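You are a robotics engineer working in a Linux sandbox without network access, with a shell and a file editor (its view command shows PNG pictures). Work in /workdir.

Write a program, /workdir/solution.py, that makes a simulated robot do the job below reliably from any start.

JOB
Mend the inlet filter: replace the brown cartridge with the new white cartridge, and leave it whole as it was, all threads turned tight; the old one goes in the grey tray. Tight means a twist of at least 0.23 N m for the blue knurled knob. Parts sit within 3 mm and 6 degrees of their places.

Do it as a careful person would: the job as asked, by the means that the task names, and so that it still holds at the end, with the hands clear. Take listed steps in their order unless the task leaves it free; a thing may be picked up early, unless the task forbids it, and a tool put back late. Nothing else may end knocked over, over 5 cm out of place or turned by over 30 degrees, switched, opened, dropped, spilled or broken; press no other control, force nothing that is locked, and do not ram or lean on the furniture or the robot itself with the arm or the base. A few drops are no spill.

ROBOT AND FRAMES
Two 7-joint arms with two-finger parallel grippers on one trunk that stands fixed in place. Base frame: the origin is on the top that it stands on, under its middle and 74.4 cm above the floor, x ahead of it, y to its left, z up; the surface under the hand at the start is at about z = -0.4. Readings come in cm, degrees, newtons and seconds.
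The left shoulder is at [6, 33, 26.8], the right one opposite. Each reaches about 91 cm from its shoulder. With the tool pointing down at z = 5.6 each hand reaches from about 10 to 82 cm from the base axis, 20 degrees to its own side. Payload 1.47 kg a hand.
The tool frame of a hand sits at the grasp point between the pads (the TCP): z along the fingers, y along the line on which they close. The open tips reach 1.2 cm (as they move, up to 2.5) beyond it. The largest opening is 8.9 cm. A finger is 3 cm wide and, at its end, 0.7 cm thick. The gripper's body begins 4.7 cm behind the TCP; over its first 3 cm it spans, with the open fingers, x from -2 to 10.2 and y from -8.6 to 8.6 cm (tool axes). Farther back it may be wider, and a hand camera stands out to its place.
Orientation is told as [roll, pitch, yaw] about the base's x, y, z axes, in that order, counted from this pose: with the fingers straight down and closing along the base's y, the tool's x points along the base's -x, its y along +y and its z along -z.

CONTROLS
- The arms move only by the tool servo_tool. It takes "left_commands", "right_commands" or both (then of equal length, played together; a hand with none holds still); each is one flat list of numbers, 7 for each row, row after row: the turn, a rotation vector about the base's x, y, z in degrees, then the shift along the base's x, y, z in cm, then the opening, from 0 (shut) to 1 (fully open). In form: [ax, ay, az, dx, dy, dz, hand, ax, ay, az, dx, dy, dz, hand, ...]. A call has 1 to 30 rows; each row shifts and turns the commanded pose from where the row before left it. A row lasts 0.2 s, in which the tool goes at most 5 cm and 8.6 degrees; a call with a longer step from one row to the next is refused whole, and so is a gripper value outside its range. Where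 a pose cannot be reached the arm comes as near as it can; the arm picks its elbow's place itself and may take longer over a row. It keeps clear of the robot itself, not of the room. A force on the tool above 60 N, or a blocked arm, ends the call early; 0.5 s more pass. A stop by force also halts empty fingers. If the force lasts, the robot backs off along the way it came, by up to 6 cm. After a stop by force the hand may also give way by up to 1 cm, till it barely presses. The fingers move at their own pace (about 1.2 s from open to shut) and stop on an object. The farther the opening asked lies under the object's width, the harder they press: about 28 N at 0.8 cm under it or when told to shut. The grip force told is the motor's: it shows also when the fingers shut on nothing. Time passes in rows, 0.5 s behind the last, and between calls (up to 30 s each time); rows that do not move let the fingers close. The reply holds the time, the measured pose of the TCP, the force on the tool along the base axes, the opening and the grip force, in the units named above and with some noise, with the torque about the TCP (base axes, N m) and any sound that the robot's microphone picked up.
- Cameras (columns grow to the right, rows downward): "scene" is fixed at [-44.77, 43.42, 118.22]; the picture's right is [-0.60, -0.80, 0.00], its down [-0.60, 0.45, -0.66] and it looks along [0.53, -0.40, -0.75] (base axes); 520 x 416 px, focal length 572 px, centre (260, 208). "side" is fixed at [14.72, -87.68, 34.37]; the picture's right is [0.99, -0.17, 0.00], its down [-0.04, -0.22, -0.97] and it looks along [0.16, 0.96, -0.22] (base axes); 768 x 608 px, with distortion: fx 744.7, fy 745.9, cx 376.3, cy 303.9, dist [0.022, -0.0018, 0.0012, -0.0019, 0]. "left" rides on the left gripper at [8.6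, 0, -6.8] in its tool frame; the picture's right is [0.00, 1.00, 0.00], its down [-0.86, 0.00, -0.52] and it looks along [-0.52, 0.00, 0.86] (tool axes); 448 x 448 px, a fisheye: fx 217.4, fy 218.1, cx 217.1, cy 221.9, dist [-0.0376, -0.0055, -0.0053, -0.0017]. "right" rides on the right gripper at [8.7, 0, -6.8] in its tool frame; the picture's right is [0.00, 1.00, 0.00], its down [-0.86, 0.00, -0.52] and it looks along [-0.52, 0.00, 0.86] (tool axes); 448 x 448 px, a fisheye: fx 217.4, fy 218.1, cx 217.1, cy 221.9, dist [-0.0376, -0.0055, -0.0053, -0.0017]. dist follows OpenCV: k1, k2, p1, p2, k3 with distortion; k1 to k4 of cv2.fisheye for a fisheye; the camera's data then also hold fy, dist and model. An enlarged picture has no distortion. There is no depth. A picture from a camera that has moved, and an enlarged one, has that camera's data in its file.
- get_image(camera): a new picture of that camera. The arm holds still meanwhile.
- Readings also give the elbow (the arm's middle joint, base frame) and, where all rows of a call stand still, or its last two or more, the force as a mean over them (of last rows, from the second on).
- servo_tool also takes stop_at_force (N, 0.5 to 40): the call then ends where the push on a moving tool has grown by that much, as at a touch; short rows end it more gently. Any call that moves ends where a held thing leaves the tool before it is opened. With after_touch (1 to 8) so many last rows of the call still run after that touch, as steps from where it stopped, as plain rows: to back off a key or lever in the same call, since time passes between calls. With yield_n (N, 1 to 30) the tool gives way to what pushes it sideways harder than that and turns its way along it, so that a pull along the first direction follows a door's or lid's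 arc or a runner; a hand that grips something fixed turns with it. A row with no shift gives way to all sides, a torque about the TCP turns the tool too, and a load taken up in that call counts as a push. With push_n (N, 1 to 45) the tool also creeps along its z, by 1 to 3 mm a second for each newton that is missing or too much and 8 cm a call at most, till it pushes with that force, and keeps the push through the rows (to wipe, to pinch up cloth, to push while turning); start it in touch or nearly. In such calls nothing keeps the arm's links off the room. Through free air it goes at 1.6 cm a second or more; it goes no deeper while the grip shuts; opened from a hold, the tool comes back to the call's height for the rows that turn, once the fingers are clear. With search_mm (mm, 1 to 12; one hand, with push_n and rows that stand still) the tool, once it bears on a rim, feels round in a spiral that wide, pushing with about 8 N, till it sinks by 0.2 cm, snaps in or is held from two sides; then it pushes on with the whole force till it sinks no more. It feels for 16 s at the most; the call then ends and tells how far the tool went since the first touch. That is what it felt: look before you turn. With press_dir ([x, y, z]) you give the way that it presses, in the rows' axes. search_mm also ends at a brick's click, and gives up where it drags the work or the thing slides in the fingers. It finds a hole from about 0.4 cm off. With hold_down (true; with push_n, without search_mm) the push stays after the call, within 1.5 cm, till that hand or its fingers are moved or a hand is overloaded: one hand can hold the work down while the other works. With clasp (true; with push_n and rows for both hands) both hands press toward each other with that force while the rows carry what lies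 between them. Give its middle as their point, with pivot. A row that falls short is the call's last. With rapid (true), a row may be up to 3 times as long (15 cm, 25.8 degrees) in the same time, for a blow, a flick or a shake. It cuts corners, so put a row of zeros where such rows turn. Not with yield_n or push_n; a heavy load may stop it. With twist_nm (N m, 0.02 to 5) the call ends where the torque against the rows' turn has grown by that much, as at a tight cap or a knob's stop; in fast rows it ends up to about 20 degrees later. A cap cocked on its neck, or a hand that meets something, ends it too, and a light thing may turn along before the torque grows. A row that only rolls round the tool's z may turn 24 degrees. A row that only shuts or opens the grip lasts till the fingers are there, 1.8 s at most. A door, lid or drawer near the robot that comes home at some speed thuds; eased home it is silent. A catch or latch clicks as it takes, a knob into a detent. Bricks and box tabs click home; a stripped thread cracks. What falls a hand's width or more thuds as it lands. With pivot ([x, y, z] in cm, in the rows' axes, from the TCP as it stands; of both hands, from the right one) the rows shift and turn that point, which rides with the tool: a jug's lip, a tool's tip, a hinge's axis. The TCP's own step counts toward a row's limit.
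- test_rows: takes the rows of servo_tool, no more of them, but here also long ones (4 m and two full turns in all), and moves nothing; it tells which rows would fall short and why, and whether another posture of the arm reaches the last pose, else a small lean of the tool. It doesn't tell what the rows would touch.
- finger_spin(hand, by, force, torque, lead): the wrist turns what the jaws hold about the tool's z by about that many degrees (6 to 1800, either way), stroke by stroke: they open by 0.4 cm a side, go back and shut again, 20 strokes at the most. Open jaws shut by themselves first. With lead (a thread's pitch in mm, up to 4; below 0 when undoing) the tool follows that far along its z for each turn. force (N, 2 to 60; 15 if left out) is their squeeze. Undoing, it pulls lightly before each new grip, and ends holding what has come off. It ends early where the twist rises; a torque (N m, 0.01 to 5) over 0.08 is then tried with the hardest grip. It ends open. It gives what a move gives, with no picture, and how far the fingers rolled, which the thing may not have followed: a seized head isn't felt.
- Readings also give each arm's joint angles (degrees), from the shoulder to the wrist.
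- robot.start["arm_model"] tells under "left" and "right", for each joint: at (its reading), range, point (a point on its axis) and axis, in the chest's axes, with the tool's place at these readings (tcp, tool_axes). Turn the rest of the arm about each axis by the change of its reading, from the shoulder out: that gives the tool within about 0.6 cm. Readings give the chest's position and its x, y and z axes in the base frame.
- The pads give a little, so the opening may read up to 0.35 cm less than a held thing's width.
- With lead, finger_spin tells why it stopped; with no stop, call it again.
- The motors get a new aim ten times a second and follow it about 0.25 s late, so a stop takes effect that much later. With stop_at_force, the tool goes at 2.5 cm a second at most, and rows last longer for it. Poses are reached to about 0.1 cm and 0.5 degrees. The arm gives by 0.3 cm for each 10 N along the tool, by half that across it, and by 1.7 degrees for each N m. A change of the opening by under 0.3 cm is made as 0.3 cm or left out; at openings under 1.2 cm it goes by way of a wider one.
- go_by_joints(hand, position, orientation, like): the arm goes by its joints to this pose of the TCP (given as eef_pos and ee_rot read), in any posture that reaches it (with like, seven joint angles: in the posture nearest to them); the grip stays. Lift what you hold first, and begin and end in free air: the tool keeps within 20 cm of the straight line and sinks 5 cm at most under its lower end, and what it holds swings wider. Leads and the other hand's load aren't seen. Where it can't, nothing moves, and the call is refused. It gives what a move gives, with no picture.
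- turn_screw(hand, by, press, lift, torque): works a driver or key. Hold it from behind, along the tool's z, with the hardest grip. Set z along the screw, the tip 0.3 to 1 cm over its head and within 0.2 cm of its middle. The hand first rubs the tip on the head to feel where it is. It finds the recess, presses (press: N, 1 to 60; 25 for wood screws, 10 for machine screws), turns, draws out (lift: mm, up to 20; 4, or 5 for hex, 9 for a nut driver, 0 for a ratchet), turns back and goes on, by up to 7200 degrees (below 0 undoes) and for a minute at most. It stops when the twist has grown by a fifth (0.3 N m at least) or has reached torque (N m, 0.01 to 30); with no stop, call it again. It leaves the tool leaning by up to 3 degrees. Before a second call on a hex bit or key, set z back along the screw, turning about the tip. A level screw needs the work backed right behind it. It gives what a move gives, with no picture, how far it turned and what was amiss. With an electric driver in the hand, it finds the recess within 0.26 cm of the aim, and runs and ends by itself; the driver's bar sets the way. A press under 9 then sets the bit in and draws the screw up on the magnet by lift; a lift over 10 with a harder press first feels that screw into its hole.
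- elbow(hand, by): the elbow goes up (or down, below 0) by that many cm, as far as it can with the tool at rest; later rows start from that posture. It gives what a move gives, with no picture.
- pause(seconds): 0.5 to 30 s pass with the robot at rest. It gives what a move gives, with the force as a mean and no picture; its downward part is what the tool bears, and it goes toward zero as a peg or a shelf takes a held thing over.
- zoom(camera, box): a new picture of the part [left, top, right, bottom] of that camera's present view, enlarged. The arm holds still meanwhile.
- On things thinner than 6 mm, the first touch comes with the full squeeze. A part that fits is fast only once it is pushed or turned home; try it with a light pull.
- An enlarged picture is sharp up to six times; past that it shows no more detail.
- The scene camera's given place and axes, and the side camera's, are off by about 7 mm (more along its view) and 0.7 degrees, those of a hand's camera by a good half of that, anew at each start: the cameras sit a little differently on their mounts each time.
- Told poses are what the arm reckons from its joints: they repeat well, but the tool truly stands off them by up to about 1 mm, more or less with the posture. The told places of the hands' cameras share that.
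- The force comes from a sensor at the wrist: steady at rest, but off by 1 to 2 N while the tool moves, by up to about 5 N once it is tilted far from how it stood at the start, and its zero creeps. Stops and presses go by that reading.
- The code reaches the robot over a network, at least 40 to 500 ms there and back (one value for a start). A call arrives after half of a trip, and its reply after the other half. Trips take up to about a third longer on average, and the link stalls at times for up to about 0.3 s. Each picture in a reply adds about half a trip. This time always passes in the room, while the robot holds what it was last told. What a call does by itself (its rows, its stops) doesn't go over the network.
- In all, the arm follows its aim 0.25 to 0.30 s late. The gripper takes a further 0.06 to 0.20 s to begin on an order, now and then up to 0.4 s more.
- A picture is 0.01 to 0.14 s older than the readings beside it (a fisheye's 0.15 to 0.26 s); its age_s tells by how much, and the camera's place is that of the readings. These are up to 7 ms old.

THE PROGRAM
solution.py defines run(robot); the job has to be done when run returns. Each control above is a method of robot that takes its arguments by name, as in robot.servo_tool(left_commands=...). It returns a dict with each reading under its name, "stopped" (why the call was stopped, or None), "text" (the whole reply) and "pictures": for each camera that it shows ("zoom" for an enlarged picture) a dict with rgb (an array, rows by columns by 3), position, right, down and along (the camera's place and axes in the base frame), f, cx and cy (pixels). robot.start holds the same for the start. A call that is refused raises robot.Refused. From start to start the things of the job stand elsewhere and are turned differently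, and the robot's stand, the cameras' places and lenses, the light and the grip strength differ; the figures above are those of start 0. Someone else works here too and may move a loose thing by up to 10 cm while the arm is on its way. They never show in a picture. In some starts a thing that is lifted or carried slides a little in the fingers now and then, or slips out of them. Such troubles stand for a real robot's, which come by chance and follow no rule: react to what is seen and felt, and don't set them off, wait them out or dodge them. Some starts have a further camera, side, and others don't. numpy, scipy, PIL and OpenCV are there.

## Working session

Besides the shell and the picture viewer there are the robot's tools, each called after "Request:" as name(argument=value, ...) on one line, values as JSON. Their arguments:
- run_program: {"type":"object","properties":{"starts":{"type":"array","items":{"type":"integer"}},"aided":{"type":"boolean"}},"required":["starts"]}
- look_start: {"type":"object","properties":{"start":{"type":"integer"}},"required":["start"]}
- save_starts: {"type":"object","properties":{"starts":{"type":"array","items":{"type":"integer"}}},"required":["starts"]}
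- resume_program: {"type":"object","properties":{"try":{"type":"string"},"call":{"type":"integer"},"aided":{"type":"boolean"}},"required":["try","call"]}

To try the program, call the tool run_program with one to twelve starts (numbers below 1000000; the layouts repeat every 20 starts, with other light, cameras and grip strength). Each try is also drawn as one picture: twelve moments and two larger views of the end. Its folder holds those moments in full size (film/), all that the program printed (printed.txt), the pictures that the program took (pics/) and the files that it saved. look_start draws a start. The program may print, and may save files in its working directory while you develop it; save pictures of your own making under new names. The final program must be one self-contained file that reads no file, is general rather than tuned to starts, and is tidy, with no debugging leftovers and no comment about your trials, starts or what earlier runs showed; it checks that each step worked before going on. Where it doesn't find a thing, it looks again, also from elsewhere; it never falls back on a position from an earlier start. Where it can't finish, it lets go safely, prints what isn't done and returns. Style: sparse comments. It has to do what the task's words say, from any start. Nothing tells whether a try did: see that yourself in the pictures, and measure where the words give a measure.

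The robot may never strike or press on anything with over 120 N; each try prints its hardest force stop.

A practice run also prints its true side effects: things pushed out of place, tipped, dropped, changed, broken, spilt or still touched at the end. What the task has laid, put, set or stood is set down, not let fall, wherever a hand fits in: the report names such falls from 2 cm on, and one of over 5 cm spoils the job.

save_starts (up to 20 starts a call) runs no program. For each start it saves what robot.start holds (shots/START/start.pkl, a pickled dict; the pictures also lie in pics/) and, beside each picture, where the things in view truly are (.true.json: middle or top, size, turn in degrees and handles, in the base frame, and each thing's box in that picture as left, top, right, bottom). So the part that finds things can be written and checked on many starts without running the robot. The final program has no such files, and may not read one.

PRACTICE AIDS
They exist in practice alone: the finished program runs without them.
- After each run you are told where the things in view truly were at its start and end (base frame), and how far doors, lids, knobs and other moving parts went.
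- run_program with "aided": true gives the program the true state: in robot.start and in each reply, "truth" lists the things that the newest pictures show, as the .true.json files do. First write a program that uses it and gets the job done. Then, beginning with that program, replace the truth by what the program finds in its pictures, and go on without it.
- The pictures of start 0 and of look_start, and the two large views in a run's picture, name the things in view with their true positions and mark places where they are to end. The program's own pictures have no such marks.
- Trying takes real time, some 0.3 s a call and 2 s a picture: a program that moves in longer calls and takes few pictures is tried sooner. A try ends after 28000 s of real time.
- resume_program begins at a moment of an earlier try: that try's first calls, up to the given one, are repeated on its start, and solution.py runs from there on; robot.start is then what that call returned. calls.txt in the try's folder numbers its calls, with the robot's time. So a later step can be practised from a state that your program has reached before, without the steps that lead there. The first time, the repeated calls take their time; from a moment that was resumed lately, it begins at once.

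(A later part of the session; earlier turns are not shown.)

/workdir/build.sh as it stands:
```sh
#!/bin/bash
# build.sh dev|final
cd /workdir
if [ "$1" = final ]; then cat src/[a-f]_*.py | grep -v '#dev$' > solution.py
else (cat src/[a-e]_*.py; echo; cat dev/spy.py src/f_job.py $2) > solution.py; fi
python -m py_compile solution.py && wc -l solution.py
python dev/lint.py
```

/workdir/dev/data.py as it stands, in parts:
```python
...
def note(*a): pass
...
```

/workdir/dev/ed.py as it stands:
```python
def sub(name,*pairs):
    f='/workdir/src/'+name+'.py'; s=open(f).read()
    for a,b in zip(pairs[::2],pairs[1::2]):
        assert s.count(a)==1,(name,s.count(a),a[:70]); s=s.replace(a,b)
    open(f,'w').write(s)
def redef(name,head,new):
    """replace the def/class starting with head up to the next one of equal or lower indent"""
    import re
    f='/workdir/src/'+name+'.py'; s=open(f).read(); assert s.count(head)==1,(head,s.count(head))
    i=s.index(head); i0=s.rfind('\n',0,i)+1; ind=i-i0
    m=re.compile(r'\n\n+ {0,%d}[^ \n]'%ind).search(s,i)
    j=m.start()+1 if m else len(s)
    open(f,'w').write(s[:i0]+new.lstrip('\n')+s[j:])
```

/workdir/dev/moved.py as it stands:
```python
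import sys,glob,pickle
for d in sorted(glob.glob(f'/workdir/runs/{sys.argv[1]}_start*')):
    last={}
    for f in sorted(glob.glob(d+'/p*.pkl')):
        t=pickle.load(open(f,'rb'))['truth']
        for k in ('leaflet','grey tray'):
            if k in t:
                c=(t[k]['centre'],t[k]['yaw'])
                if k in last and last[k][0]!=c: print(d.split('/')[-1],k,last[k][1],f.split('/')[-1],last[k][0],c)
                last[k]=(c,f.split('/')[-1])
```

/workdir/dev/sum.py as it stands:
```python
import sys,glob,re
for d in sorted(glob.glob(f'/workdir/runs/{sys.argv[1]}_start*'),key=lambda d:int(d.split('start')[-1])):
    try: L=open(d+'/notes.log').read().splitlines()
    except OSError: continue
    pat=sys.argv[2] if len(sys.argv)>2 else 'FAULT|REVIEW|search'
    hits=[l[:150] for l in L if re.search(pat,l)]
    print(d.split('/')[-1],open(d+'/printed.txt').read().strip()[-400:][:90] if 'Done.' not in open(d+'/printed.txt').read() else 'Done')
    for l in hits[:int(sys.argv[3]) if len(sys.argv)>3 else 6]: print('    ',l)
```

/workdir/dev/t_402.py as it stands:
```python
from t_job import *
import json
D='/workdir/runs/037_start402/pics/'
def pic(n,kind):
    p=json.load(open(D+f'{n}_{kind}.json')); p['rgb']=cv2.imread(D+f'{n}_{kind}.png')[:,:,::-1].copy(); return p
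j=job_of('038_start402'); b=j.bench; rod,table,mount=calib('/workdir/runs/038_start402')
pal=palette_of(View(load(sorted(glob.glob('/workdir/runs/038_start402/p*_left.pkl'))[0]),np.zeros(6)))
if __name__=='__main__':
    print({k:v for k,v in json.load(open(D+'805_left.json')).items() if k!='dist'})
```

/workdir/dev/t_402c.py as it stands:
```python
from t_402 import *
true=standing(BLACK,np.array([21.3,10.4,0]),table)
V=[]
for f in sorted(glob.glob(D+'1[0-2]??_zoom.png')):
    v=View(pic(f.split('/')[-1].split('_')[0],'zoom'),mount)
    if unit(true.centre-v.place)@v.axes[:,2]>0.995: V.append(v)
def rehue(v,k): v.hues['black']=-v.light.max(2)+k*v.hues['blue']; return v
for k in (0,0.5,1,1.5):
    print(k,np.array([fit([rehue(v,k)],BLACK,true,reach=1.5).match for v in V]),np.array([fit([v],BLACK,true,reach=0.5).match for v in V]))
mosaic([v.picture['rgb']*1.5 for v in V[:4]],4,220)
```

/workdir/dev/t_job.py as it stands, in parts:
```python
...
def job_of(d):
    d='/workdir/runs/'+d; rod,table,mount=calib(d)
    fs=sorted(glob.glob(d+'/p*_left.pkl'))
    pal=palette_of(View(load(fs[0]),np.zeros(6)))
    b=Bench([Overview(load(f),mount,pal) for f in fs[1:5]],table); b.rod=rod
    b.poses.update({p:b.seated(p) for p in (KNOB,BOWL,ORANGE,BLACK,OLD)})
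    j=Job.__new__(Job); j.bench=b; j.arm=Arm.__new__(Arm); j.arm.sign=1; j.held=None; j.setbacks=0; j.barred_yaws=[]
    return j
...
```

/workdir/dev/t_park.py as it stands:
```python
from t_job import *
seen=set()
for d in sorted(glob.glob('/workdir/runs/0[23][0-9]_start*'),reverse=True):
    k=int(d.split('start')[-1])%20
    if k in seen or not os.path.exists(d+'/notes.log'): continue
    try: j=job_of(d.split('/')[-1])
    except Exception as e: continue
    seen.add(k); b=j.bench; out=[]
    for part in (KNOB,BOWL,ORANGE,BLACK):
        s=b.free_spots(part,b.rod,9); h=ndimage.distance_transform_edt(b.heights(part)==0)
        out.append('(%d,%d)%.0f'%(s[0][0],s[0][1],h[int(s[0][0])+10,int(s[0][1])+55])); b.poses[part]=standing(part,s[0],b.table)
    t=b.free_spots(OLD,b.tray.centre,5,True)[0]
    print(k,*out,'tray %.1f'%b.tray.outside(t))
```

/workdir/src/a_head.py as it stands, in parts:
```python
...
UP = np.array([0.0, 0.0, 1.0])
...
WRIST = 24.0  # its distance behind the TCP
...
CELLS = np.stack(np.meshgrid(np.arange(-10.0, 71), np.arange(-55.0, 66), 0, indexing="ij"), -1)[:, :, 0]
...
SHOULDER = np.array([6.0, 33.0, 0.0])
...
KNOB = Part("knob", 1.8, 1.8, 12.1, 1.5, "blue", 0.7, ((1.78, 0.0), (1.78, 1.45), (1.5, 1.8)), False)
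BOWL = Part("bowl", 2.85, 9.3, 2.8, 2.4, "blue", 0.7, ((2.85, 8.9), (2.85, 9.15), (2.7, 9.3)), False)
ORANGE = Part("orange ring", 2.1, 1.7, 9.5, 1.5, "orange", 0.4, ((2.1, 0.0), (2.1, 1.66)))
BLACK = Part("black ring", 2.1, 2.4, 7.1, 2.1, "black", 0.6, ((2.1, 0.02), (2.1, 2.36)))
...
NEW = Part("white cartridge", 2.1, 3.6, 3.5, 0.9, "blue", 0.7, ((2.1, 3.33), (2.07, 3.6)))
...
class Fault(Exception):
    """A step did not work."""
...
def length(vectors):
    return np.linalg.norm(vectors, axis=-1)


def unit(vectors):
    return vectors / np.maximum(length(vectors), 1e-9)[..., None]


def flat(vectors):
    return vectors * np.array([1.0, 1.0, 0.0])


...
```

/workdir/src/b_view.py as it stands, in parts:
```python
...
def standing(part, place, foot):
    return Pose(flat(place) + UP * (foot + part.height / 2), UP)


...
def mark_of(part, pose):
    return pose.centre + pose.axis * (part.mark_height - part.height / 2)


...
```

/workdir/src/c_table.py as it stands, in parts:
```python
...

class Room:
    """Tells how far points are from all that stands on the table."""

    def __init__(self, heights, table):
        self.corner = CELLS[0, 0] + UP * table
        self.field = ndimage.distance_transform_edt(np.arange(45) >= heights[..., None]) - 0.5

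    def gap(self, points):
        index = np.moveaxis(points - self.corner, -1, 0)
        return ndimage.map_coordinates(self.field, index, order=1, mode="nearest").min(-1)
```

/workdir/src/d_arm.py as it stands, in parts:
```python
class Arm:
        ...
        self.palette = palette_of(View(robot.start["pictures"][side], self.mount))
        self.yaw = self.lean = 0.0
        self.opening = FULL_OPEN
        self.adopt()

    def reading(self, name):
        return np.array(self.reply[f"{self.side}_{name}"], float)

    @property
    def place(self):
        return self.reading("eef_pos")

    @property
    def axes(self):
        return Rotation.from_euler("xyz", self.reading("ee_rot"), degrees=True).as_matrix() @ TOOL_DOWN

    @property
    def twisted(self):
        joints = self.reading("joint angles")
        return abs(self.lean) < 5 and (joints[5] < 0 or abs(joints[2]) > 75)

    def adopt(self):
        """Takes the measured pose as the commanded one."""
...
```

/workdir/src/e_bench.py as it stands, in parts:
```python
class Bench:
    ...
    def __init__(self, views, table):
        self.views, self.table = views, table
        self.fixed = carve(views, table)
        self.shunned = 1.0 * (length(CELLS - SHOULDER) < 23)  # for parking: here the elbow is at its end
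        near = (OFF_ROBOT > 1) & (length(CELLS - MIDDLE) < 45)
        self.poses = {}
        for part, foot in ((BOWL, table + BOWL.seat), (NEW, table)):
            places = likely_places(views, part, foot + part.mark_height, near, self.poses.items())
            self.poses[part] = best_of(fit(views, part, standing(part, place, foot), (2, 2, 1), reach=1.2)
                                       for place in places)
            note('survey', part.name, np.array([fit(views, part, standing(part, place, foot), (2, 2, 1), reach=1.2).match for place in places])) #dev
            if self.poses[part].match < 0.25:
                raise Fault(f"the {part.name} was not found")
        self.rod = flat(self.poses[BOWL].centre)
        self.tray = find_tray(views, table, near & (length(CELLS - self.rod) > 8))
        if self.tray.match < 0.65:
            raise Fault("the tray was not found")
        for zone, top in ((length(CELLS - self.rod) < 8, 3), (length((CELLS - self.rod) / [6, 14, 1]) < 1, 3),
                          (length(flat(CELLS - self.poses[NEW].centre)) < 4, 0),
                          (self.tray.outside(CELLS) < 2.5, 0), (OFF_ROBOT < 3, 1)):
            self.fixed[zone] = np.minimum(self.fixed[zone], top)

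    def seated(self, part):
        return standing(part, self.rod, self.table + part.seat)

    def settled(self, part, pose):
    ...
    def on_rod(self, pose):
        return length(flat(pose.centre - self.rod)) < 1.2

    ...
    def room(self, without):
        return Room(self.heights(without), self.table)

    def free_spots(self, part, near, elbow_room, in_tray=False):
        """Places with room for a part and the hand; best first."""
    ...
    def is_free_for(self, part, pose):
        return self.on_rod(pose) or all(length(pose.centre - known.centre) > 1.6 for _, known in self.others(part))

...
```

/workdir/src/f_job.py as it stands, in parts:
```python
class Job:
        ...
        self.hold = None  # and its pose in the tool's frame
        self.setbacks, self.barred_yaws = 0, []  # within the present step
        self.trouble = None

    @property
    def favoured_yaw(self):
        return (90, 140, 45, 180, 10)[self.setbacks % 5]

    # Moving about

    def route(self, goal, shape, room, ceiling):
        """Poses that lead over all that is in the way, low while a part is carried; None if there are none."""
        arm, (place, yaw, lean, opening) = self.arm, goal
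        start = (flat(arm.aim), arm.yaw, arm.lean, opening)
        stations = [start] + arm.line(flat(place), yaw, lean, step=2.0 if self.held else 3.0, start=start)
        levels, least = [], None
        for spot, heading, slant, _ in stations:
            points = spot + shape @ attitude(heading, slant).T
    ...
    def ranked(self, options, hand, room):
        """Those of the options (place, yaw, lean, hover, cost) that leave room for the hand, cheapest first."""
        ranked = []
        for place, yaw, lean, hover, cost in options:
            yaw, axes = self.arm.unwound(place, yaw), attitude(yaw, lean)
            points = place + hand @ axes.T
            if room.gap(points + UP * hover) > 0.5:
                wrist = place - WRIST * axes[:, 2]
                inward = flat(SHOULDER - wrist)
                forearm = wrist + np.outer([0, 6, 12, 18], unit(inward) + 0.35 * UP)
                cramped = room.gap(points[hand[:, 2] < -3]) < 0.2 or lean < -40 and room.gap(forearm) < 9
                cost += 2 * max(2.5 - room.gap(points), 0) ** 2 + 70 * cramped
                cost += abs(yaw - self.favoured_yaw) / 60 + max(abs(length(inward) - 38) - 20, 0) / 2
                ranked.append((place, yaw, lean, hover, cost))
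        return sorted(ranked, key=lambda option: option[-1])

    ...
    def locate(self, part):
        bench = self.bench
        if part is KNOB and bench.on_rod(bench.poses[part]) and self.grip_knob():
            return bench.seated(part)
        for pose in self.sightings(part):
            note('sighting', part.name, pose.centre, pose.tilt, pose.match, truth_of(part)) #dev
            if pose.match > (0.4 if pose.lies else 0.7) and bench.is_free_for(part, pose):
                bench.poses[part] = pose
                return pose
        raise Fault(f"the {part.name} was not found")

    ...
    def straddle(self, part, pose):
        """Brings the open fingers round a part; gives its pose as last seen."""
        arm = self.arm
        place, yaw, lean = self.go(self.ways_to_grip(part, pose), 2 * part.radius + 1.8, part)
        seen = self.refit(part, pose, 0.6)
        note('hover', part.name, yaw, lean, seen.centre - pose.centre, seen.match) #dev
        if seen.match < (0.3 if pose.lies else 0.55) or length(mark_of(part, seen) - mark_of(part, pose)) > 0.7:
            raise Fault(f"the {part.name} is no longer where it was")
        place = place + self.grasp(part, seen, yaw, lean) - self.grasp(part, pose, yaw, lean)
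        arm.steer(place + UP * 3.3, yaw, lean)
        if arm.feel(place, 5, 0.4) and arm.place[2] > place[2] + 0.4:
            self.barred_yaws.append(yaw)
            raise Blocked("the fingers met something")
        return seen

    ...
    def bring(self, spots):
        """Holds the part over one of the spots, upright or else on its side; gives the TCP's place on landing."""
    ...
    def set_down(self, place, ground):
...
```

View /workdir/runs/037_start402/film.png

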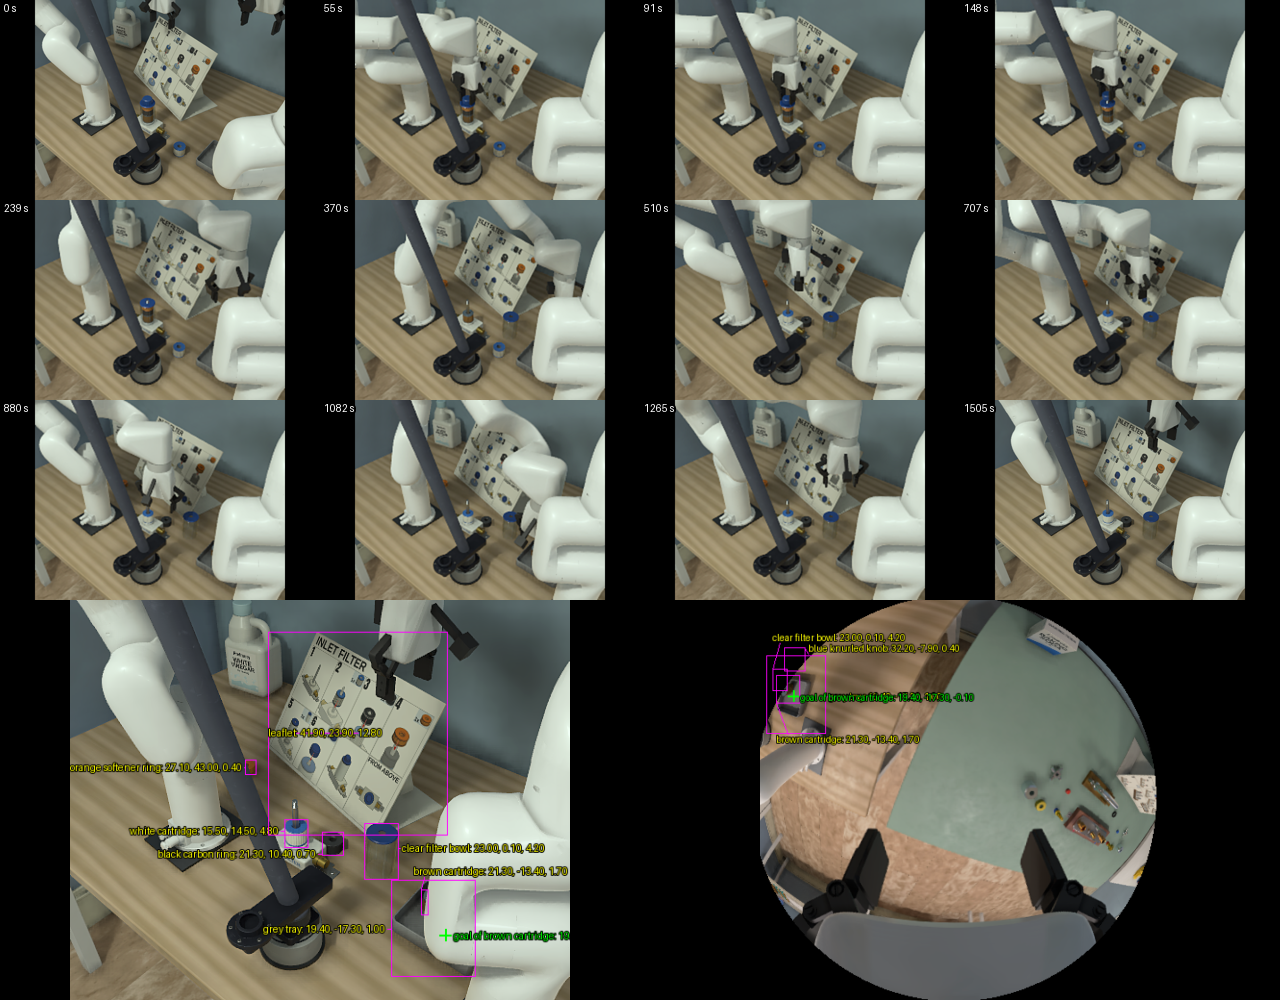

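```bash
cd /workdir/dev && cat > e7.py <<'E'
from ed import *
sub('c_table','''class Room:''','''def forearm(wrist):
    """Points along the forearm, from the wrist toward the shoulder."""
    way = unit(flat(SHOULDER - wrist)) + 0.35 * UP
    return np.stack([wrist + way * reach for reach in (0, 6, 12, 18)], -2)


class Room:''')
sub('e_bench','''        self.shunned = 1.0 * (length(CELLS - SHOULDER) < 23)  # for parking: here the elbow is at its end
''','',
'''            self.fixed[zone] = np.minimum(self.fixed[zone], top)
''','''            self.fixed[zone] = np.minimum(self.fixed[zone], top)
        elbow_at_end = length(CELLS - SHOULDER) < 23
        forearm_close = Room(self.fixed, 0.0).gap(forearm(CELLS + UP * (WRIST + 2))[..., 1:, :]) < 8
        self.shunned = 1.0 * elbow_at_end + 2.0 * forearm_close  # for parking
''')
sub('f_job','''                inward = flat(SHOULDER - wrist)
                forearm = wrist + np.outer([0, 6, 12, 18], unit(inward) + 0.35 * UP)
                cramped = room.gap(points[hand[:, 2] < -3]) < 0.2 or lean < -40 and room.gap(forearm) < 9
''','''                cramped = room.gap(points[hand[:, 2] < -3]) < 0.2 or room.gap(forearm(wrist)) < 5.5 + 3.5 * (lean < -40)
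''',
'max(abs(length(inward) - 38) - 20, 0) / 2','max(abs(length(flat(SHOULDER - wrist)) - 38) - 20, 0) / 2',
'''    # Moving about
''','''    @property
    def leniency(self):
        """Glare and shadow can hide much of an outline, so less of it is asked for after a setback."""
        return min(0.08 * self.setbacks, 0.24)

    # Moving about
''',
'''            if pose.match > (0.4 if pose.lies else 0.7) and bench.is_free_for(part, pose):
''','''            least = 0.4 if pose.lies else 0.7 if bench.on_rod(pose) else 0.7 - self.leniency
            if pose.match > least and bench.is_free_for(part, pose):
''',
'''        if seen.match < (0.3 if pose.lies else 0.55) or length(mark_of(part, seen) - mark_of(part, pose)) > 0.7:
''','''        least = 0.3 if pose.lies else 0.55 - self.leniency / 2
        if seen.match < least or length(mark_of(part, seen) - mark_of(part, pose)) > 0.7:
''')
E
python e7.py && python t_park.py | sort -n; cd .. && ./build.sh dev
```

```text
0 (31,3)7 (31,14)8 (26,-5)6 (18,-9)6 tray -6.0
1 (31,6)9 (28,16)8 (28,-2)6 (16,-9)6 tray -6.0
2 (22,1)6 (31,-4)8 (27,43)9 (33,-16)7 tray -6.0
3 (28,7)7 (29,20)8 (17,0)7 (25,-1)6 tray -6.0
4 (29,3)8 (29,22)8 (23,-4)6 (15,-7)6 tray -6.0
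5 (16,10)7 (34,27)8 (32,10)6 (18,2)6 tray -6.0
6 (34,17)7 (35,6)8 (17,3)6 (29,25)6 tray -6.0
7 (29,11)8 (24,2)8 (28,24)6 (35,-1)8 tray -6.0
8 (37,12)8 (38,22)8 (18,11)6 (32,5)6 tray -6.0
9 (29,25)6 (15,2)7 (29,4)6 (36,30)6 tray -6.0
10 (37,9)9 (34,-1)8 (33,17)6 (18,-2)6 tray -6.0
11 (35,13)9 (32,23)8 (31,5)7 (19,-1)6 tray -6.0
12 (30,13)7 (33,1)8 (25,20)6 (39,11)7 tray -6.0
13 (31,17)7 (17,-1)9 (34,25)6 (30,33)6 tray -6.0
14 (15,8)8 (38,11)8 (18,-1)6 (31,-7)6 tray -6.0
15 (35,16)8 (35,6)8 (14,11)7 (31,24)7 tray -6.0
16 (31,33)7 (38,25)8 (16,12)6 (25,10)6 tray -6.0
17 (35,0)8 (14,11)8 (35,10)7 (16,-2)6 tray -6.0
18 (29,25)6 (14,4)7 (32,7)6 (29,34)7 tray -6.0
19 (31,-2)7 (34,8)8 (16,-5)6 (14,11)7 tray -6.0
1322 solution.py
```

```bash
cd /workdir && cat > dev/beside.py <<'E'


_park = Job.park
def park(self):
    """practice only: stands a ring against the filter's base and forgets where it is"""
    done = self.__dict__.setdefault('done', set())
    part, bench = self.held, self.bench
    if part is BLACK and part not in done:
        done.add(part)
        wrong = bench.free_spots(part, self.arm.place, 9)[0]
        spot = bench.rod + [5.8, -4.1, bench.table]
        self.set_down(self.bring([spot]), bench.table)
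        note('DROP beside', spot)
        bench.poses[part] = standing(part, wrong, bench.table)
        raise Fault('let go')
    return _park(self)
Job.park = park
E
./build.sh dev dev/beside.py
```

```text
1339 solution.py
ATTR 1328 __dict__
```

Request:
run_program(starts=[402,322,410,415], aided=true)

```text
start 402: the program ran to its end; ended at 698 s after 384 calls; force stops 0; side effects: none; picture: runs/039_start402/film.png
truly, at the start (base frame, cm): white cartridge middle [13.5, -2.9, 1.3], turned 114.0 degrees; black carbon ring middle [15.5, 14.6, 7.8], turned -87.0 degrees; orange softener ring middle [15.5, 14.6, 9.9], turned -87.0 degrees; clear filter bowl middle [15.5, 14.6, 7.0], turned -87.0 degrees; blue knurled knob middle [15.5, 14.6, 12.8], turned -149.0 degrees; brown cartridge middle [15.5, 14.6, 4.8], turned -87.0 degrees; scrap top [19.4, -17.3, -0.1], turned -87.0 degrees; leaflet middle [41.0, 24.6, 12.8], turned -106.0 degrees
truly, at the end (base frame, cm): white cartridge middle [15.5, 14.5, 4.8], turned 114.0 degrees; black carbon ring middle [15.6, 14.5, 7.8], turned -45.0 degrees; orange softener ring middle [15.5, 14.5, 9.9], turned -89.0 degrees; clear filter bowl middle [15.6, 14.6, 7.0], turned -87.0 degrees; blue knurled knob middle [15.5, 14.6, 12.5], turned 26.0 degrees; brown cartridge middle [20.1, -17.0, 1.7], turned -86.0 degrees; scrap top [19.4, -17.3, -0.1], turned -87.0 degrees; leaflet middle [41.0, 24.6, 12.8], turned -106.0 degrees; grey tray middle [19.4, -17.3, 1.0], turned -87.0 degrees
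The knob took a twist of 0.46 N m, 0.50 at the peak.
Done.

start 322: the program ran to its end; ended at 799 s after 422 calls; force stops 0; side effects: none; picture: runs/039_start322/film.png
truly, at the start (base frame, cm): white cartridge middle [13.5, -2.9, 1.3], turned 114.0 degrees; black carbon ring middle [15.5, 14.6, 7.8], turned -87.0 degrees; orange softener ring middle [15.5, 14.6, 9.9], turned -87.0 degrees; clear filter bowl middle [15.5, 14.6, 7.0], turned -87.0 degrees; blue knurled knob middle [15.5, 14.6, 12.8], turned -149.0 degrees; brown cartridge middle [15.5, 14.6, 4.8], turned -87.0 degrees; scrap top [19.4, -17.3, -0.1], turned -87.0 degrees; leaflet middle [41.0, 24.6, 12.8], turned -106.0 degrees; grey tray middle [19.4, -17.3, 1.0], turned -87.0 degrees
truly, at the end (base frame, cm): white cartridge middle [15.6, 14.5, 4.8], turned 114.0 degrees; black carbon ring middle [15.6, 14.6, 7.8], turned -73.0 degrees; orange softener ring middle [15.6, 14.6, 9.9], turned -72.0 degrees; clear filter bowl middle [15.5, 14.6, 7.0], turned -86.0 degrees; blue knurled knob middle [15.5, 14.6, 12.5], turned 25.0 degrees; brown cartridge middle [20.0, -17.0, 1.7], turned -87.0 degrees; scrap top [19.4, -17.3, -0.1], turned -87.0 degrees; leaflet middle [40.5, 25.8, 12.8], turned -107.0 degrees; grey tray middle [19.4, -17.3, 1.0], turned -87.0 degrees
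The knob took a twist of 0.42 N m, 0.60 at the peak.
Done.

start 410: the program ran to its end; ended at 754 s after 385 calls; force stops 0; side effects: none; picture: runs/039_start410/film.png
truly, at the start (base frame, cm): white cartridge middle [12.4, 4.2, 1.7], turned 33.0 degrees; black carbon ring middle [25.3, 9.0, 8.2], turned -93.0 degrees; orange softener ring middle [25.3, 9.0, 10.3], turned -93.0 degrees; clear filter bowl middle [25.3, 9.0, 7.4], turned -93.0 degrees; blue knurled knob middle [25.3, 9.0, 13.0], turned 154.0 degrees; brown cartridge middle [25.3, 9.0, 5.2], turned -93.0 degrees; scrap top [25.9, -23.0, 0.3], turned -93.0 degrees; leaflet middle [60.7, 18.4, 13.2], turned -112.0 degrees; grey tray middle [25.9, -23.0, 1.4], turned -93.0 degrees
truly, at the end (base frame, cm): white cartridge middle [25.3, 9.0, 5.2], turned 33.0 degrees; black carbon ring middle [25.3, 9.0, 8.2], turned 178.0 degrees; orange softener ring middle [25.4, 9.0, 10.3], turned -137.0 degrees; clear filter bowl middle [25.3, 9.0, 7.4], turned -93.0 degrees; blue knurled knob middle [25.3, 9.0, 12.9], turned -32.0 degrees; brown cartridge middle [26.0, -23.0, 2.1], turned -93.0 degrees; scrap top [25.9, -23.0, 0.3], turned -93.0 degrees; grey tray middle [25.9, -23.0, 1.4], turned -93.0 degrees
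The knob took a twist of 0.61 N m, 0.77 at the peak.
Done.

start 415: the program ran to its end; ended at 752 s after 446 calls; force stops 0; side effects: none; picture: runs/039_start415/film.png
truly, at the start (base frame, cm): white cartridge middle [11.9, 2.0, 1.3], turned -21.0 degrees; black carbon ring middle [24.2, 11.7, 7.8], turned -92.0 degrees; orange softener ring middle [24.2, 11.7, 9.8], turned -92.0 degrees; clear filter bowl middle [24.2, 11.7, 6.9], turned -92.0 degrees; blue knurled knob middle [24.2, 11.7, 12.5], turned -92.0 degrees; brown cartridge middle [24.2, 11.7, 4.8], turned -92.0 degrees; scrap top [33.8, -8.1, -0.1], turned 8.0 degrees; leaflet middle [59.0, 2.8, 12.7], turned -84.0 degrees; grey tray middle [33.8, -8.1, 1.0], turned 8.0 degrees
truly, at the end (base frame, cm): white cartridge middle [24.2, 11.7, 4.8], turned -20.0 degrees; black carbon ring middle [24.2, 11.6, 7.8], turned -107.0 degrees; orange softener ring middle [24.2, 11.7, 9.8], turned 176.0 degrees; clear filter bowl middle [24.2, 11.6, 6.9], turned -93.0 degrees; blue knurled knob middle [24.2, 11.7, 12.5], turned -96.0 degrees; brown cartridge middle [33.9, -8.1, 1.7], turned -93.0 degrees; scrap top [33.8, -8.1, -0.1], turned 8.0 degrees; grey tray middle [33.8, -8.1, 1.0], turned 8.0 degrees; leaflet middle [59.0, 2.8, 12.7], turned -84.0 degrees
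The knob took a twist of 0.31 N m, 0.39 at the peak.
Done.
```

```bash
cd /workdir/dev && python sum.py 039 'FAULT|REVIEW|search|DROP|sighting black|hover black' 22; python moved.py 039; grep -l leant ../runs/039*/calls.log; grep leant ../runs/039*/calls.log | cut -c1-330
```

```text
039_start322 Done
     131 sighting black ring [15.56 14.54  7.77] 0.0 0.9 ([15.5, 14.6, 7.8], 0)
     134 hover black ring 45.0 0.0 [0. 0. 0.] 0.91
     141 FAULT take_off ['black ring'] the black ring did not come down where it should 
     154 sighting black ring [43.13 -7.17  0.67] 0.0 1.0 ([43.1, -7.2, 0.7], 0)
     208 sighting black ring [43.17 -7.2   0.67] 0.0 1.0 ([43.1, -7.2, 0.7], 0)
     211 hover black ring 120.0 0.0 [-0.01 -0.02  0.  ] 1.0
     230 sighting black ring [15.56 14.54  7.77] 0.0 0.93 ([15.6, 14.6, 7.8], 0)
039_start402 Done
     131 sighting black ring [15.49 14.53  7.78] 0.0 0.89 ([15.5, 14.5, 7.8], 0)
     134 hover black ring 135.0 0.0 [0. 0. 0.] 0.85
     141 FAULT take_off ['black ring'] the black ring did not come down where it should 
     154 sighting black ring [ 31.97 -15.13   0.68] 0.0 0.99 ([32.0, -15.1, 0.7], 0)
     208 sighting black ring [ 31.96 -15.14   0.68] 0.0 0.99 ([32.0, -15.1, 0.7], 0)
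     211 hover black ring 90.0 0.0 [0.01 0.02 0.  ] 1.0
     230 sighting black ring [15.49 14.53  7.78] 0.0 0.91 ([15.5, 14.5, 7.8], 0)
     252 search stopped in row 2 (left hand): it sank and bears again, or is held from two sides; the commanded pose is now the measured one
039_start410 Done
     139 sighting black ring [25.33  9.04  8.17] 0.0 0.9 ([25.3, 9.0, 8.2], 0)
     142 hover black ring 135.0 0.0 [0. 0. 0.] 0.91
     149 FAULT take_off ['black ring'] the black ring did not come down where it should 
     162 sighting black ring [18.79 -2.13  1.07] 0.0 0.95 ([18.9, -2.2, 1.1], 0)
     216 sighting black ring [18.82 -2.1   1.07] 0.0 0.86 ([18.9, -2.2, 1.1], 0)
     219 hover black ring 105.0 0.0 [ 0.06 -0.11  0.  ] 0.89
     238 sighting black ring [25.33  9.04  8.17] 0.0 0.9 ([25.3, 9.0, 8.2], 0)
039_start415 Done
     144 sighting black ring [24.23 11.65  7.77] 0.0 0.89 ([24.2, 11.7, 7.8], 0)
     147 hover black ring 165.0 0.0 [0. 0. 0.] 0.76
     154 FAULT take_off ['black ring'] the black ring did not come down where it should 
     167 sighting black ring [19.97 -4.08  0.67] 0.0 0.94 ([20.0, -4.0, 0.7], 0)
     221 sighting black ring [19.99 -4.    0.67] 0.0 0.96 ([20.0, -4.0, 0.7], 0)
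     224 hover black ring 150.0 0.0 [ 0.02 -0.02  0.  ] 0.82
     243 sighting black ring [24.23 11.65  7.77] 0.0 0.9 ([24.2, 11.6, 7.8], 0)
     253 FAULT put_on ['orange ring'] the orange ring was not gripped 
     259 REVIEW orange ring [13.81 10.83  0.32] [10.21 15.7   0.32] 1.0 ([10.2, 15.8, 0.3], 0)
039_start322 leaflet p147_zoom.pkl p153_left.pkl ([41.0, 24.6, 12.8], -106.0) ([40.8, 25.3, 12.8], -107.0)
039_start322 leaflet p211_zoom.pkl p218_zoom.pkl ([40.8, 25.3, 12.8], -107.0) ([40.5, 25.8, 12.8], -107.0)
../runs/039_start322/calls.log
../runs/039_start322/calls.log:148 servo_tool 8 3 t 294.0 [43.1, -7.11, 3.15] [-0.1, -0.3, 134.8] F [-0.3, 0.2, 0.3] T [-0.02, -0.04, 0.01] w 4.11 26.9 E [27. 26. 47.] J7 24.9  {'the left forearm leant on something, up to 8 N': ''}
../runs/039_start322/calls.log:149 servo_tool 10 3 t 296.5 [43.1, -7.21, 2.17] [-0.1, -0.2, 134.7] F [-0.7, 0.4, 1.1] T [-0.04, -0.09, 0.01] w 4.11 26.8 E [27. 26. 47.] J7 25.4 stopped in row 7 (left hand): the force on the tool changed by as much as w {'the left forearm leant on something, up to 4 N': ''}
../runs/039_start322/calls.log:213 servo_tool 9 5 t 398.5 [43.21, -7.19, 2.16] [-0.1, 0.1, 120.4] F [-0.4, 0.1, 0.6] T [-0.01, -0.06, 0.02] w 5.96 0.1 E [23. 22. 48.] J7 -1.4  {'the left forearm leant on something, up to 12 N': ''}
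```

```bash
cd /workdir/dev && cat > t_park2.py <<'E'
from t_job import *
seen=set()
for d in sorted(glob.glob('/workdir/runs/0[23][0-9]_start*'),reverse=True):
    k=int(d.split('start')[-1])%20
    if (k in seen and k!=2) or not os.path.exists(d+'/notes.log'): continue
    try: j=job_of(d.split('/')[-1])
    except Exception as e: continue
    seen.add(k); b=j.bench; out=[]; R=Room(b.fixed,0.)
    g=lambda p:R.gap(forearm(flat(p)+UP*26)[1:])
    for part in (KNOB,BOWL,ORANGE,BLACK):
        s=b.free_spots(part,b.rod,9)
        out.append('(%d,%d)%.0f/%.0f/%.0f'%(s[0][0],s[0][1],g(s[0]),g(s[1]),g(s[2]))); b.poses[part]=standing(part,s[0],b.table)
    print(k,*out,'rod %.0f tray %.0f new %.0f'%(g(b.rod),g(b.tray.centre),g(b.poses[NEW].centre)),d.split('/')[-1])
E
python t_park2.py | sort -n
```

```text
0 (31,3)23/19/20 (31,14)22/21/18 (26,-5)24/21/25 (18,-9)19/17/16 rod 22 tray 25 new 17 030_start200
1 (31,6)23/25/24 (28,16)22/17/24 (28,-2)25/18/22 (16,-9)18/18/18 rod 22 tray 23 new 12 029_start201
2 (21,1)17/16/13 (31,-3)13/10/14 (27,43)15/17/9 (32,-15)17/9/14 rod 15 tray 20 new 16 023_start2
2 (22,1)13/12/9 (31,-4)10/8/15 (27,43)15/13/14 (33,-16)14/8/13 rod 15 tray 20 new 17 038_start402
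2 (22,1)13/12/9 (31,-4)9/8/12 (27,43)15/13/15 (32,-16)15/8/13 rod 15 tray 20 new 17 039_start402
2 (22,1)13/12/9 (32,-3)9/9/15 (27,43)15/13/13 (33,-15)13/8/13 rod 15 tray 20 new 17 021_start102
2 (22,1)15/14/11 (31,-4)12/10/13 (27,43)15/13/9 (42,-7)9/17/13 rod 15 tray 18 new 16 029_start202
2 (22,1)15/14/12 (31,-4)12/10/14 (27,43)15/13/8 (42,-7)8/18/13 rod 15 tray 19 new 15 027_start202
2 (22,1)16/15/13 (31,-4)13/10/14 (27,43)15/13/9 (42,-7)9/17/13 rod 15 tray 20 new 16 039_start322
2 (22,1)16/15/13 (32,-3)12/11/15 (27,43)15/12/17 (24,18)12/17/8 rod 15 tray 20 new 16 036_start322
2 (22,1)16/15/13 (32,-3)12/13/10 (27,43)15/12/17 (24,18)12/17/8 rod 15 tray 20 new 16 038_start322
2 (22,1)17/16/12 (31,-4)13/10/14 (27,43)15/13/9 (42,-7)9/17/13 rod 15 tray 19 new 16 028_start202
3 (28,7)26/17/22 (29,20)20/17/22 (17,0)20/23/25 (25,-1)24/16/23 rod 17 tray 24 new 18 024_start3
4 (29,3)24/21/24 (29,22)19/22/23 (23,-4)22/19/24 (15,-7)18/20/17 rod 20 tray 20 new 20 036_start304
5 (16,10)16/20/21 (34,27)21/19/16 (32,10)20/19/19 (18,2)19/16/19 rod 17 tray 22 new 23 026_start5
6 (34,17)19/18/18 (35,6)17/20/17 (17,3)18/16/18 (29,25)18/23/20 rod 19 tray 24 new 12 031_start206
7 (29,11)18/14/22 (24,2)24/15/14 (28,24)14/15/16 (35,-1)16/19/14 rod 15 tray 20 new 16 026_start7
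8 (37,12)20/19/23 (38,22)20/13/23 (18,11)14/24/17 (32,5)24/18/20 rod 17 tray 25 new 24 024_start8
9 (29,25)18/19/18 (15,2)19/16/13 (29,4)18/14/16 (36,30)14/16/18 rod 20 tray 23 new 23 023_start9
10 (37,9)19/20/23 (33,-1)20/24/22 (33,17)24/20/21 (19,-2)20/21/17 rod 21 tray 23 new 16 039_start410
11 (35,13)19/20/20 (32,23)21/22/17 (31,5)23/25/20 (19,-1)20/23/21 rod 21 tray 26 new 19 036_start311
12 (30,13)24/24/24 (33,1)24/25/21 (25,20)17/20/20 (39,11)20/23/25 rod 22 tray 22 new 15 036_start312
13 (31,17)24/23/20 (17,-1)19/21/21 (34,25)22/20/18 (30,33)17/16/21 rod 16 tray 20 new 15 036_start313
14 (15,8)13/24/16 (38,11)24/24/16 (18,-1)16/23/18 (31,-7)23/19/15 rod 19 tray 22 new 22 027_start214
15 (35,16)22/20/22 (35,6)20/20/16 (14,11)16/20/21 (31,24)20/21/24 rod 21 tray 22 new 16 039_start415
16 (31,33)18/22/21 (38,25)21/18/25 (16,12)17/23/15 (25,10)24/15/26 rod 12 tray 22 new 22 021_start116
17 (35,0)18/20/21 (14,11)14/21/23 (35,10)19/23/18 (16,-2)18/22/18 rod 21 tray 23 new 23 021_start17
18 (29,25)16/18/17 (14,4)17/15/15 (32,7)18/16/17 (29,34)16/17/16 rod 19 tray 21 new 22 027_start218
19 (31,-2)19/25/20 (34,8)21/23/24 (16,-5)18/15/20 (14,11)15/20/24 rod 23 tray 13 new 19 031_start219
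```

```bash
cd /workdir/dev && python sum.py 039 'down black' 4; python - <<'E'
from ed import *
sub('e_bench','[..., 1:, :]) < 8','[..., 1:, :]) < 10.5')
E
cd .. && python - <<'E'
import cv2,glob,numpy as np
fs=sorted(glob.glob('/workdir/runs/037_start402/film/*'))
print(fs)
E
```

```text
039_start322 Done
     141 down black ring [21.38 10.42  2.16] 135.0 0.0 2.58
     149 down black ring [43.02 -7.02  2.16] 135.0 0.0 0.01
039_start402 Done
     141 down black ring [21.28 10.44  2.19] 135.0 0.0 2.54
     149 down black ring [ 31.99 -14.99   2.19] 135.0 0.0 0.33
039_start410 Done
     149 down black ring [31.13  4.94  2.59] 285.0 0.0 2.54
     157 down black ring [19.   -2.    2.59] 150.0 0.0 -0.02
039_start415 Done
     154 down black ring [30.05  7.54  2.16] 150.0 0.0 2.0
     162 down black ring [20.01 -4.01  2.16] 135.0 0.0 -0.01
['/workdir/runs/037_start402/film/00_0s.png', '/workdir/runs/037_start402/film/01_55s.png', '/workdir/runs/037_start402/film/02_91s.png', '/workdir/runs/037_start402/film/03_148s.png', '/workdir/runs/037_start402/film/04_239s.png', '/workdir/runs/037_start402/film/05_370s.png', '/workdir/runs/037_start402/film/06_510s.png', '/workdir/runs/037_start402/film/07_707s.png', '/workdir/runs/037_start402/film/08_880s.png', '/workdir/runs/037_start402/film/09_1082s.png', '/workdir/runs/037_start402/film/10_1265s.png', '/workdir/runs/037_start402/film/11_1505s.png']
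```

```bash
cd /workdir/dev && python t_402c.py
```

```text
0 [0.64 0.5  0.79 0.61 0.5  0.74 0.61 0.51] [0.64 0.5  0.78 0.62 0.5  0.76 0.61 0.53]
0.5 [0.61 0.56 0.79 0.61 0.6  0.79 0.59 0.68] [0.61 0.54 0.78 0.61 0.59 0.79 0.59 0.68]
1 [0.6  0.69 0.79 0.59 0.71 0.78 0.6  0.72] [0.61 0.68 0.79 0.59 0.71 0.8  0.6  0.72]
1.5 [0.62 0.79 0.79 0.64 0.79 0.79 0.64 0.79] [0.62 0.79 0.79 0.62 0.78 0.8  0.62 0.79]
```

View /workdir/dev/m.png

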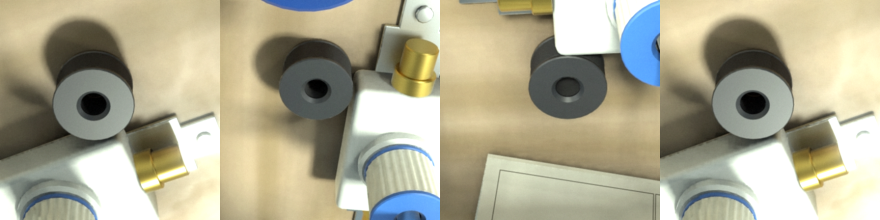

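```bash
cd /workdir && sed -i 's/\[5.8, -4.1, bench.table\]/[6.25, -4.1, bench.table]/' dev/beside.py && ./build.sh dev dev/beside.py
```

```text
1339 solution.py
ATTR 1328 __dict__
```

Request:
run_program(starts=[402,322,410,415], aided=true)

```text
start 402: the program ran to its end; ended at 658 s after 542 calls; force stops 0; side effects: none; picture: runs/040_start402/film.png
truly, at the start (base frame, cm): white cartridge middle [13.5, -2.9, 1.3], turned 114.0 degrees; black carbon ring middle [15.5, 14.6, 7.8], turned -87.0 degrees; orange softener ring middle [15.5, 14.6, 9.9], turned -87.0 degrees; clear filter bowl middle [15.5, 14.6, 7.0], turned -87.0 degrees; blue knurled knob middle [15.5, 14.6, 12.8], turned -149.0 degrees; brown cartridge middle [15.5, 14.6, 4.8], turned -87.0 degrees; scrap top [19.4, -17.3, -0.1], turned -87.0 degrees; leaflet middle [41.0, 24.6, 12.8], turned -106.0 degrees
truly, at the end (base frame, cm): white cartridge middle [13.5, -2.9, 1.3], turned 114.0 degrees; black carbon ring middle [15.4, 14.6, 7.8], turned -53.0 degrees; orange softener ring middle [15.5, 14.5, 9.9], turned -55.0 degrees; clear filter bowl middle [18.0, 11.8, 12.8], turned -51.0 degrees; blue knurled knob middle [21.1, 1.0, 0.4], turned -69.0 degrees; brown cartridge middle [15.5, 14.6, 4.8], turned -86.0 degrees; scrap top [19.4, -17.3, -0.1], turned -87.0 degrees; leaflet middle [41.0, 24.6, 12.8], turned -106.0 degrees; grey tray middle [19.4, -17.3, 1.0], turned -87.0 degrees
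Stopped, as the bowl was not found. Not done: take off the bowl; take off the orange ring; take off the black ring; take out the brown cartridge; put on the white cartridge; put on the black ring; put on the orange ring; put on the bowl; screw the knob tight; have the brown cartridge in the tray.

start 322: the program ran to its end; ended at 771 s after 394 calls; force stops 0; side effects: none; picture: runs/040_start322/film.png
truly, at the start (base frame, cm): white cartridge middle [13.5, -2.9, 1.3], turned 114.0 degrees; black carbon ring middle [15.5, 14.6, 7.8], turned -87.0 degrees; orange softener ring middle [15.5, 14.6, 9.9], turned -87.0 degrees; clear filter bowl middle [15.5, 14.6, 7.0], turned -87.0 degrees; blue knurled knob middle [15.5, 14.6, 12.8], turned -149.0 degrees; brown cartridge middle [15.5, 14.6, 4.8], turned -87.0 degrees; scrap top [19.4, -17.3, -0.1], turned -87.0 degrees; leaflet middle [41.0, 24.6, 12.8], turned -106.0 degrees; grey tray middle [19.4, -17.3, 1.0], turned -87.0 degrees
truly, at the end (base frame, cm): white cartridge middle [15.6, 14.5, 4.8], turned 114.0 degrees; black carbon ring middle [15.6, 14.6, 7.8], turned -88.0 degrees; orange softener ring middle [15.5, 14.6, 9.9], turned -87.0 degrees; clear filter bowl middle [15.6, 14.5, 7.0], turned -86.0 degrees; blue knurled knob middle [15.5, 14.6, 12.5], turned 25.0 degrees; brown cartridge middle [20.0, -17.1, 1.7], turned -87.0 degrees; scrap top [19.4, -17.3, -0.1], turned -87.0 degrees; leaflet middle [41.0, 24.6, 12.8], turned -106.0 degrees; grey tray middle [19.4, -17.3, 1.0], turned -87.0 degrees
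The knob took a twist of 0.52 N m, 0.64 at the peak.
Done.

start 410: the program ran to its end; ended at 750 s after 385 calls; force stops 1, the hardest at 60 N; side effects: none; picture: runs/040_start410/film.png
truly, at the start (base frame, cm): white cartridge middle [12.4, 4.2, 1.7], turned 33.0 degrees; black carbon ring middle [25.3, 9.0, 8.2], turned -93.0 degrees; orange softener ring middle [25.3, 9.0, 10.3], turned -93.0 degrees; clear filter bowl middle [25.3, 9.0, 7.4], turned -93.0 degrees; blue knurled knob middle [25.3, 9.0, 13.0], turned 154.0 degrees; brown cartridge middle [25.3, 9.0, 5.2], turned -93.0 degrees; scrap top [25.9, -23.0, 0.3], turned -93.0 degrees; leaflet middle [60.7, 18.4, 13.2], turned -112.0 degrees; grey tray middle [25.9, -23.0, 1.4], turned -93.0 degrees
truly, at the end (base frame, cm): white cartridge middle [25.3, 9.0, 5.2], turned 33.0 degrees; black carbon ring middle [25.3, 9.0, 8.2], turned -17.0 degrees; orange softener ring middle [25.4, 9.0, 10.3], turned -92.0 degrees; clear filter bowl middle [25.3, 9.0, 7.4], turned -93.0 degrees; blue knurled knob middle [25.3, 9.0, 12.9], turned -34.0 degrees; brown cartridge middle [26.0, -23.1, 2.1], turned -93.0 degrees; scrap top [25.9, -23.0, 0.3], turned -93.0 degrees; grey tray middle [25.9, -23.0, 1.4], turned -93.0 degrees
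The knob took a twist of 0.54 N m, 0.67 at the peak.
Done.

start 415: the program ran to its end; ended at 710 s after 436 calls; force stops 0; side effects: none; picture: runs/040_start415/film.png
truly, at the start (base frame, cm): white cartridge middle [11.9, 2.0, 1.3], turned -21.0 degrees; black carbon ring middle [24.2, 11.7, 7.8], turned -92.0 degrees; orange softener ring middle [24.2, 11.7, 9.8], turned -92.0 degrees; clear filter bowl middle [24.2, 11.7, 6.9], turned -92.0 degrees; blue knurled knob middle [24.2, 11.7, 12.5], turned -92.0 degrees; brown cartridge middle [24.2, 11.7, 4.8], turned -92.0 degrees; scrap top [33.8, -8.1, -0.1], turned 8.0 degrees; leaflet middle [59.0, 2.8, 12.7], turned -84.0 degrees; grey tray middle [33.8, -8.1, 1.0], turned 8.0 degrees
truly, at the end (base frame, cm): white cartridge middle [24.2, 11.7, 4.8], turned -20.0 degrees; black carbon ring middle [24.2, 11.6, 7.8], turned -47.0 degrees; orange softener ring middle [24.1, 11.7, 9.8], turned -90.0 degrees; clear filter bowl middle [24.1, 11.7, 6.9], turned -93.0 degrees; blue knurled knob middle [24.2, 11.7, 12.5], turned -95.0 degrees; brown cartridge middle [33.9, -8.0, 1.7], turned -93.0 degrees; scrap top [33.8, -8.1, -0.1], turned 8.0 degrees; grey tray middle [33.8, -8.1, 1.0], turned 8.0 degrees; leaflet middle [59.0, 2.8, 12.7], turned -84.0 degrees
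The knob took a twist of 0.33 N m, 0.45 at the peak.
Done.
```

```bash
cd /workdir/dev && python sum.py 040 'FAULT|REVIEW|search|DROP|sighting black|hover black|down' 26; python moved.py 040; grep leant ../runs/040*/calls.log | cut -c1-330
```

```text
040_start322 Done
     76 down knob [22.    1.01  2.36] 90.0 0.0 -0.14
     98 down bowl [32.   -3.07  8.75] 90.0 0.0 0.0
     120 down orange ring [27.   43.06  2.07] 90.0 0.0 -0.02
     131 sighting black ring [15.56 14.54  7.77] 0.0 0.93 ([15.5, 14.6, 7.8], 0)
     134 hover black ring 45.0 0.0 [0. 0. 0.] 0.89
     142 down black ring [21.75 10.43  2.12] 15.0 0.0 -0.03
     143 DROP beside [21.81 10.44 -0.53]
     143 FAULT take_off ['black ring'] let go 
     150 sighting black ring [24.   18.    0.67] 0.0 0.0 ([21.8, 10.4, 0.7], 0)
     151 sighting black ring [15.63 14.47  5.41] 3.37 0.9 ([21.8, 10.4, 0.7], 0)
     154 hover black ring 135.0 0.0 [-0.   -0.02  0.04] 0.61
     156 FAULT take_off ['black ring'] the fingers met something 
     163 sighting black ring [15.45 14.41  5.28] 3.37 0.53 ([21.8, 10.4, 0.7], 0)
     164 sighting black ring [15.42 14.27  5.92] 3.76 0.56 ([21.8, 10.4, 0.7], 0)
     165 sighting black ring [21.9  10.33  0.67] 0.0 0.9 ([21.8, 10.4, 0.7], 0)
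     184 down brown cartridge [ 20.   -17.01   5.01] 90.0 0.0 -0.0
     219 sighting black ring [21.86 10.37  0.67] 0.0 0.71 ([21.8, 10.4, 0.7], 0)
     222 hover black ring 15.0 0.0 [-0.08  0.03  0.  ] 0.89
     241 sighting black ring [15.56 14.54  7.77] 0.0 0.93 ([15.5, 14.6, 7.8], 0)
040_start402 Stopped, as the bowl was not found. Not done: take off the bowl; take off the orange ring;
     76 down knob [21.   1.   2.3] 90.0 0.0 -0.21
     94 FAULT take_off ['bowl'] the part left the fingers 
     159 FAULT take_off ['bowl'] the bowl was not found 
     249 FAULT take_off ['bowl'] the bowl was not found 
     304 FAULT take_off ['bowl'] the bowl was not found 
     375 FAULT take_off ['bowl'] the bowl was not found 
     398 FAULT take_off ['bowl'] the bowl is no longer where it was 
     443 FAULT take_off ['bowl'] the bowl was not found 
     482 FAULT take_off ['bowl'] the bowl is no longer where it was 
     538 FAULT take_off ['bowl'] the bowl was not found 
040_start410 Done
     86 down knob [37.    9.    2.77] 45.0 0.0 -0.08
     108 down bowl [34.   -1.    9.11] 90.0 0.0 0.01
     130 down orange ring [33.   16.96  2.39] 90.0 0.0 0.02
     139 sighting black ring [25.31  9.05  8.15] 0.0 0.9 ([25.3, 9.0, 8.2], 0)
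     142 hover black ring 135.0 0.0 [0. 0. 0.] 0.9
     149 FAULT take_off ['black ring'] stopped in row 8 (left hand): the force on the tool passed its limit at 60 N (the readings are from after the stop);
     157 down black ring [23.01 -6.01  2.5 ] 150.0 0.0 0.02
     162 sighting black ring [22.91 -5.77  1.05] 0.0 0.97 ([22.9, -5.9, 1.1], 0)
     181 down brown cartridge [ 26.   -23.01   5.3 ] 90.0 0.0 -0.01
     216 sighting black ring [23.02 -5.83  1.05] 0.0 0.91 ([22.9, -5.9, 1.1], 0)
     219 hover black ring 75.0 0.0 [-0.13 -0.1   0.  ] 1.0
     238 sighting black ring [25.31  9.05  8.15] 0.0 0.9 ([25.3, 9.0, 8.2], 0)
040_start415 Done
     91 down knob [35.   15.99  2.52] 75.0 0.0 -0.11
     113 down bowl [34.    6.02  8.76] 90.0 0.0 0.01
     135 down orange ring [13.97 10.97  2.09] 45.0 0.0 -0.02
     144 sighting black ring [24.21 11.67  7.77] 0.0 0.9 ([24.2, 11.7, 7.8], 0)
     147 hover black ring 135.0 0.0 [0. 0. 0.] 0.86
     153 FAULT take_off ['black ring'] there is no clear way 
     160 down black ring [32.01 23.99  2.13] 135.0 0.0 -0.04
     165 sighting black ring [31.81 23.84  0.67] 0.0 0.96 ([32.0, 23.8, 0.7], 0)
     184 down brown cartridge [34.   -7.96  4.96] 90.0 0.0 0.01
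     219 sighting black ring [31.86 23.99  0.67] 0.0 0.86 ([32.0, 23.8, 0.7], 0)
     222 hover black ring 90.0 0.0 [ 0.22 -0.17  0.  ] 0.95
     241 sighting black ring [24.21 11.67  7.77] 0.0 0.93 ([24.2, 11.7, 7.8], 0)
     278 FAULT put_on ['bowl'] the part left the fingers 
     283 REVIEW bowl [33.97  5.89  8.19] [34.01  5.92  4.12] 0.97 ([34.0, 6.0, 4.1], 0)
```

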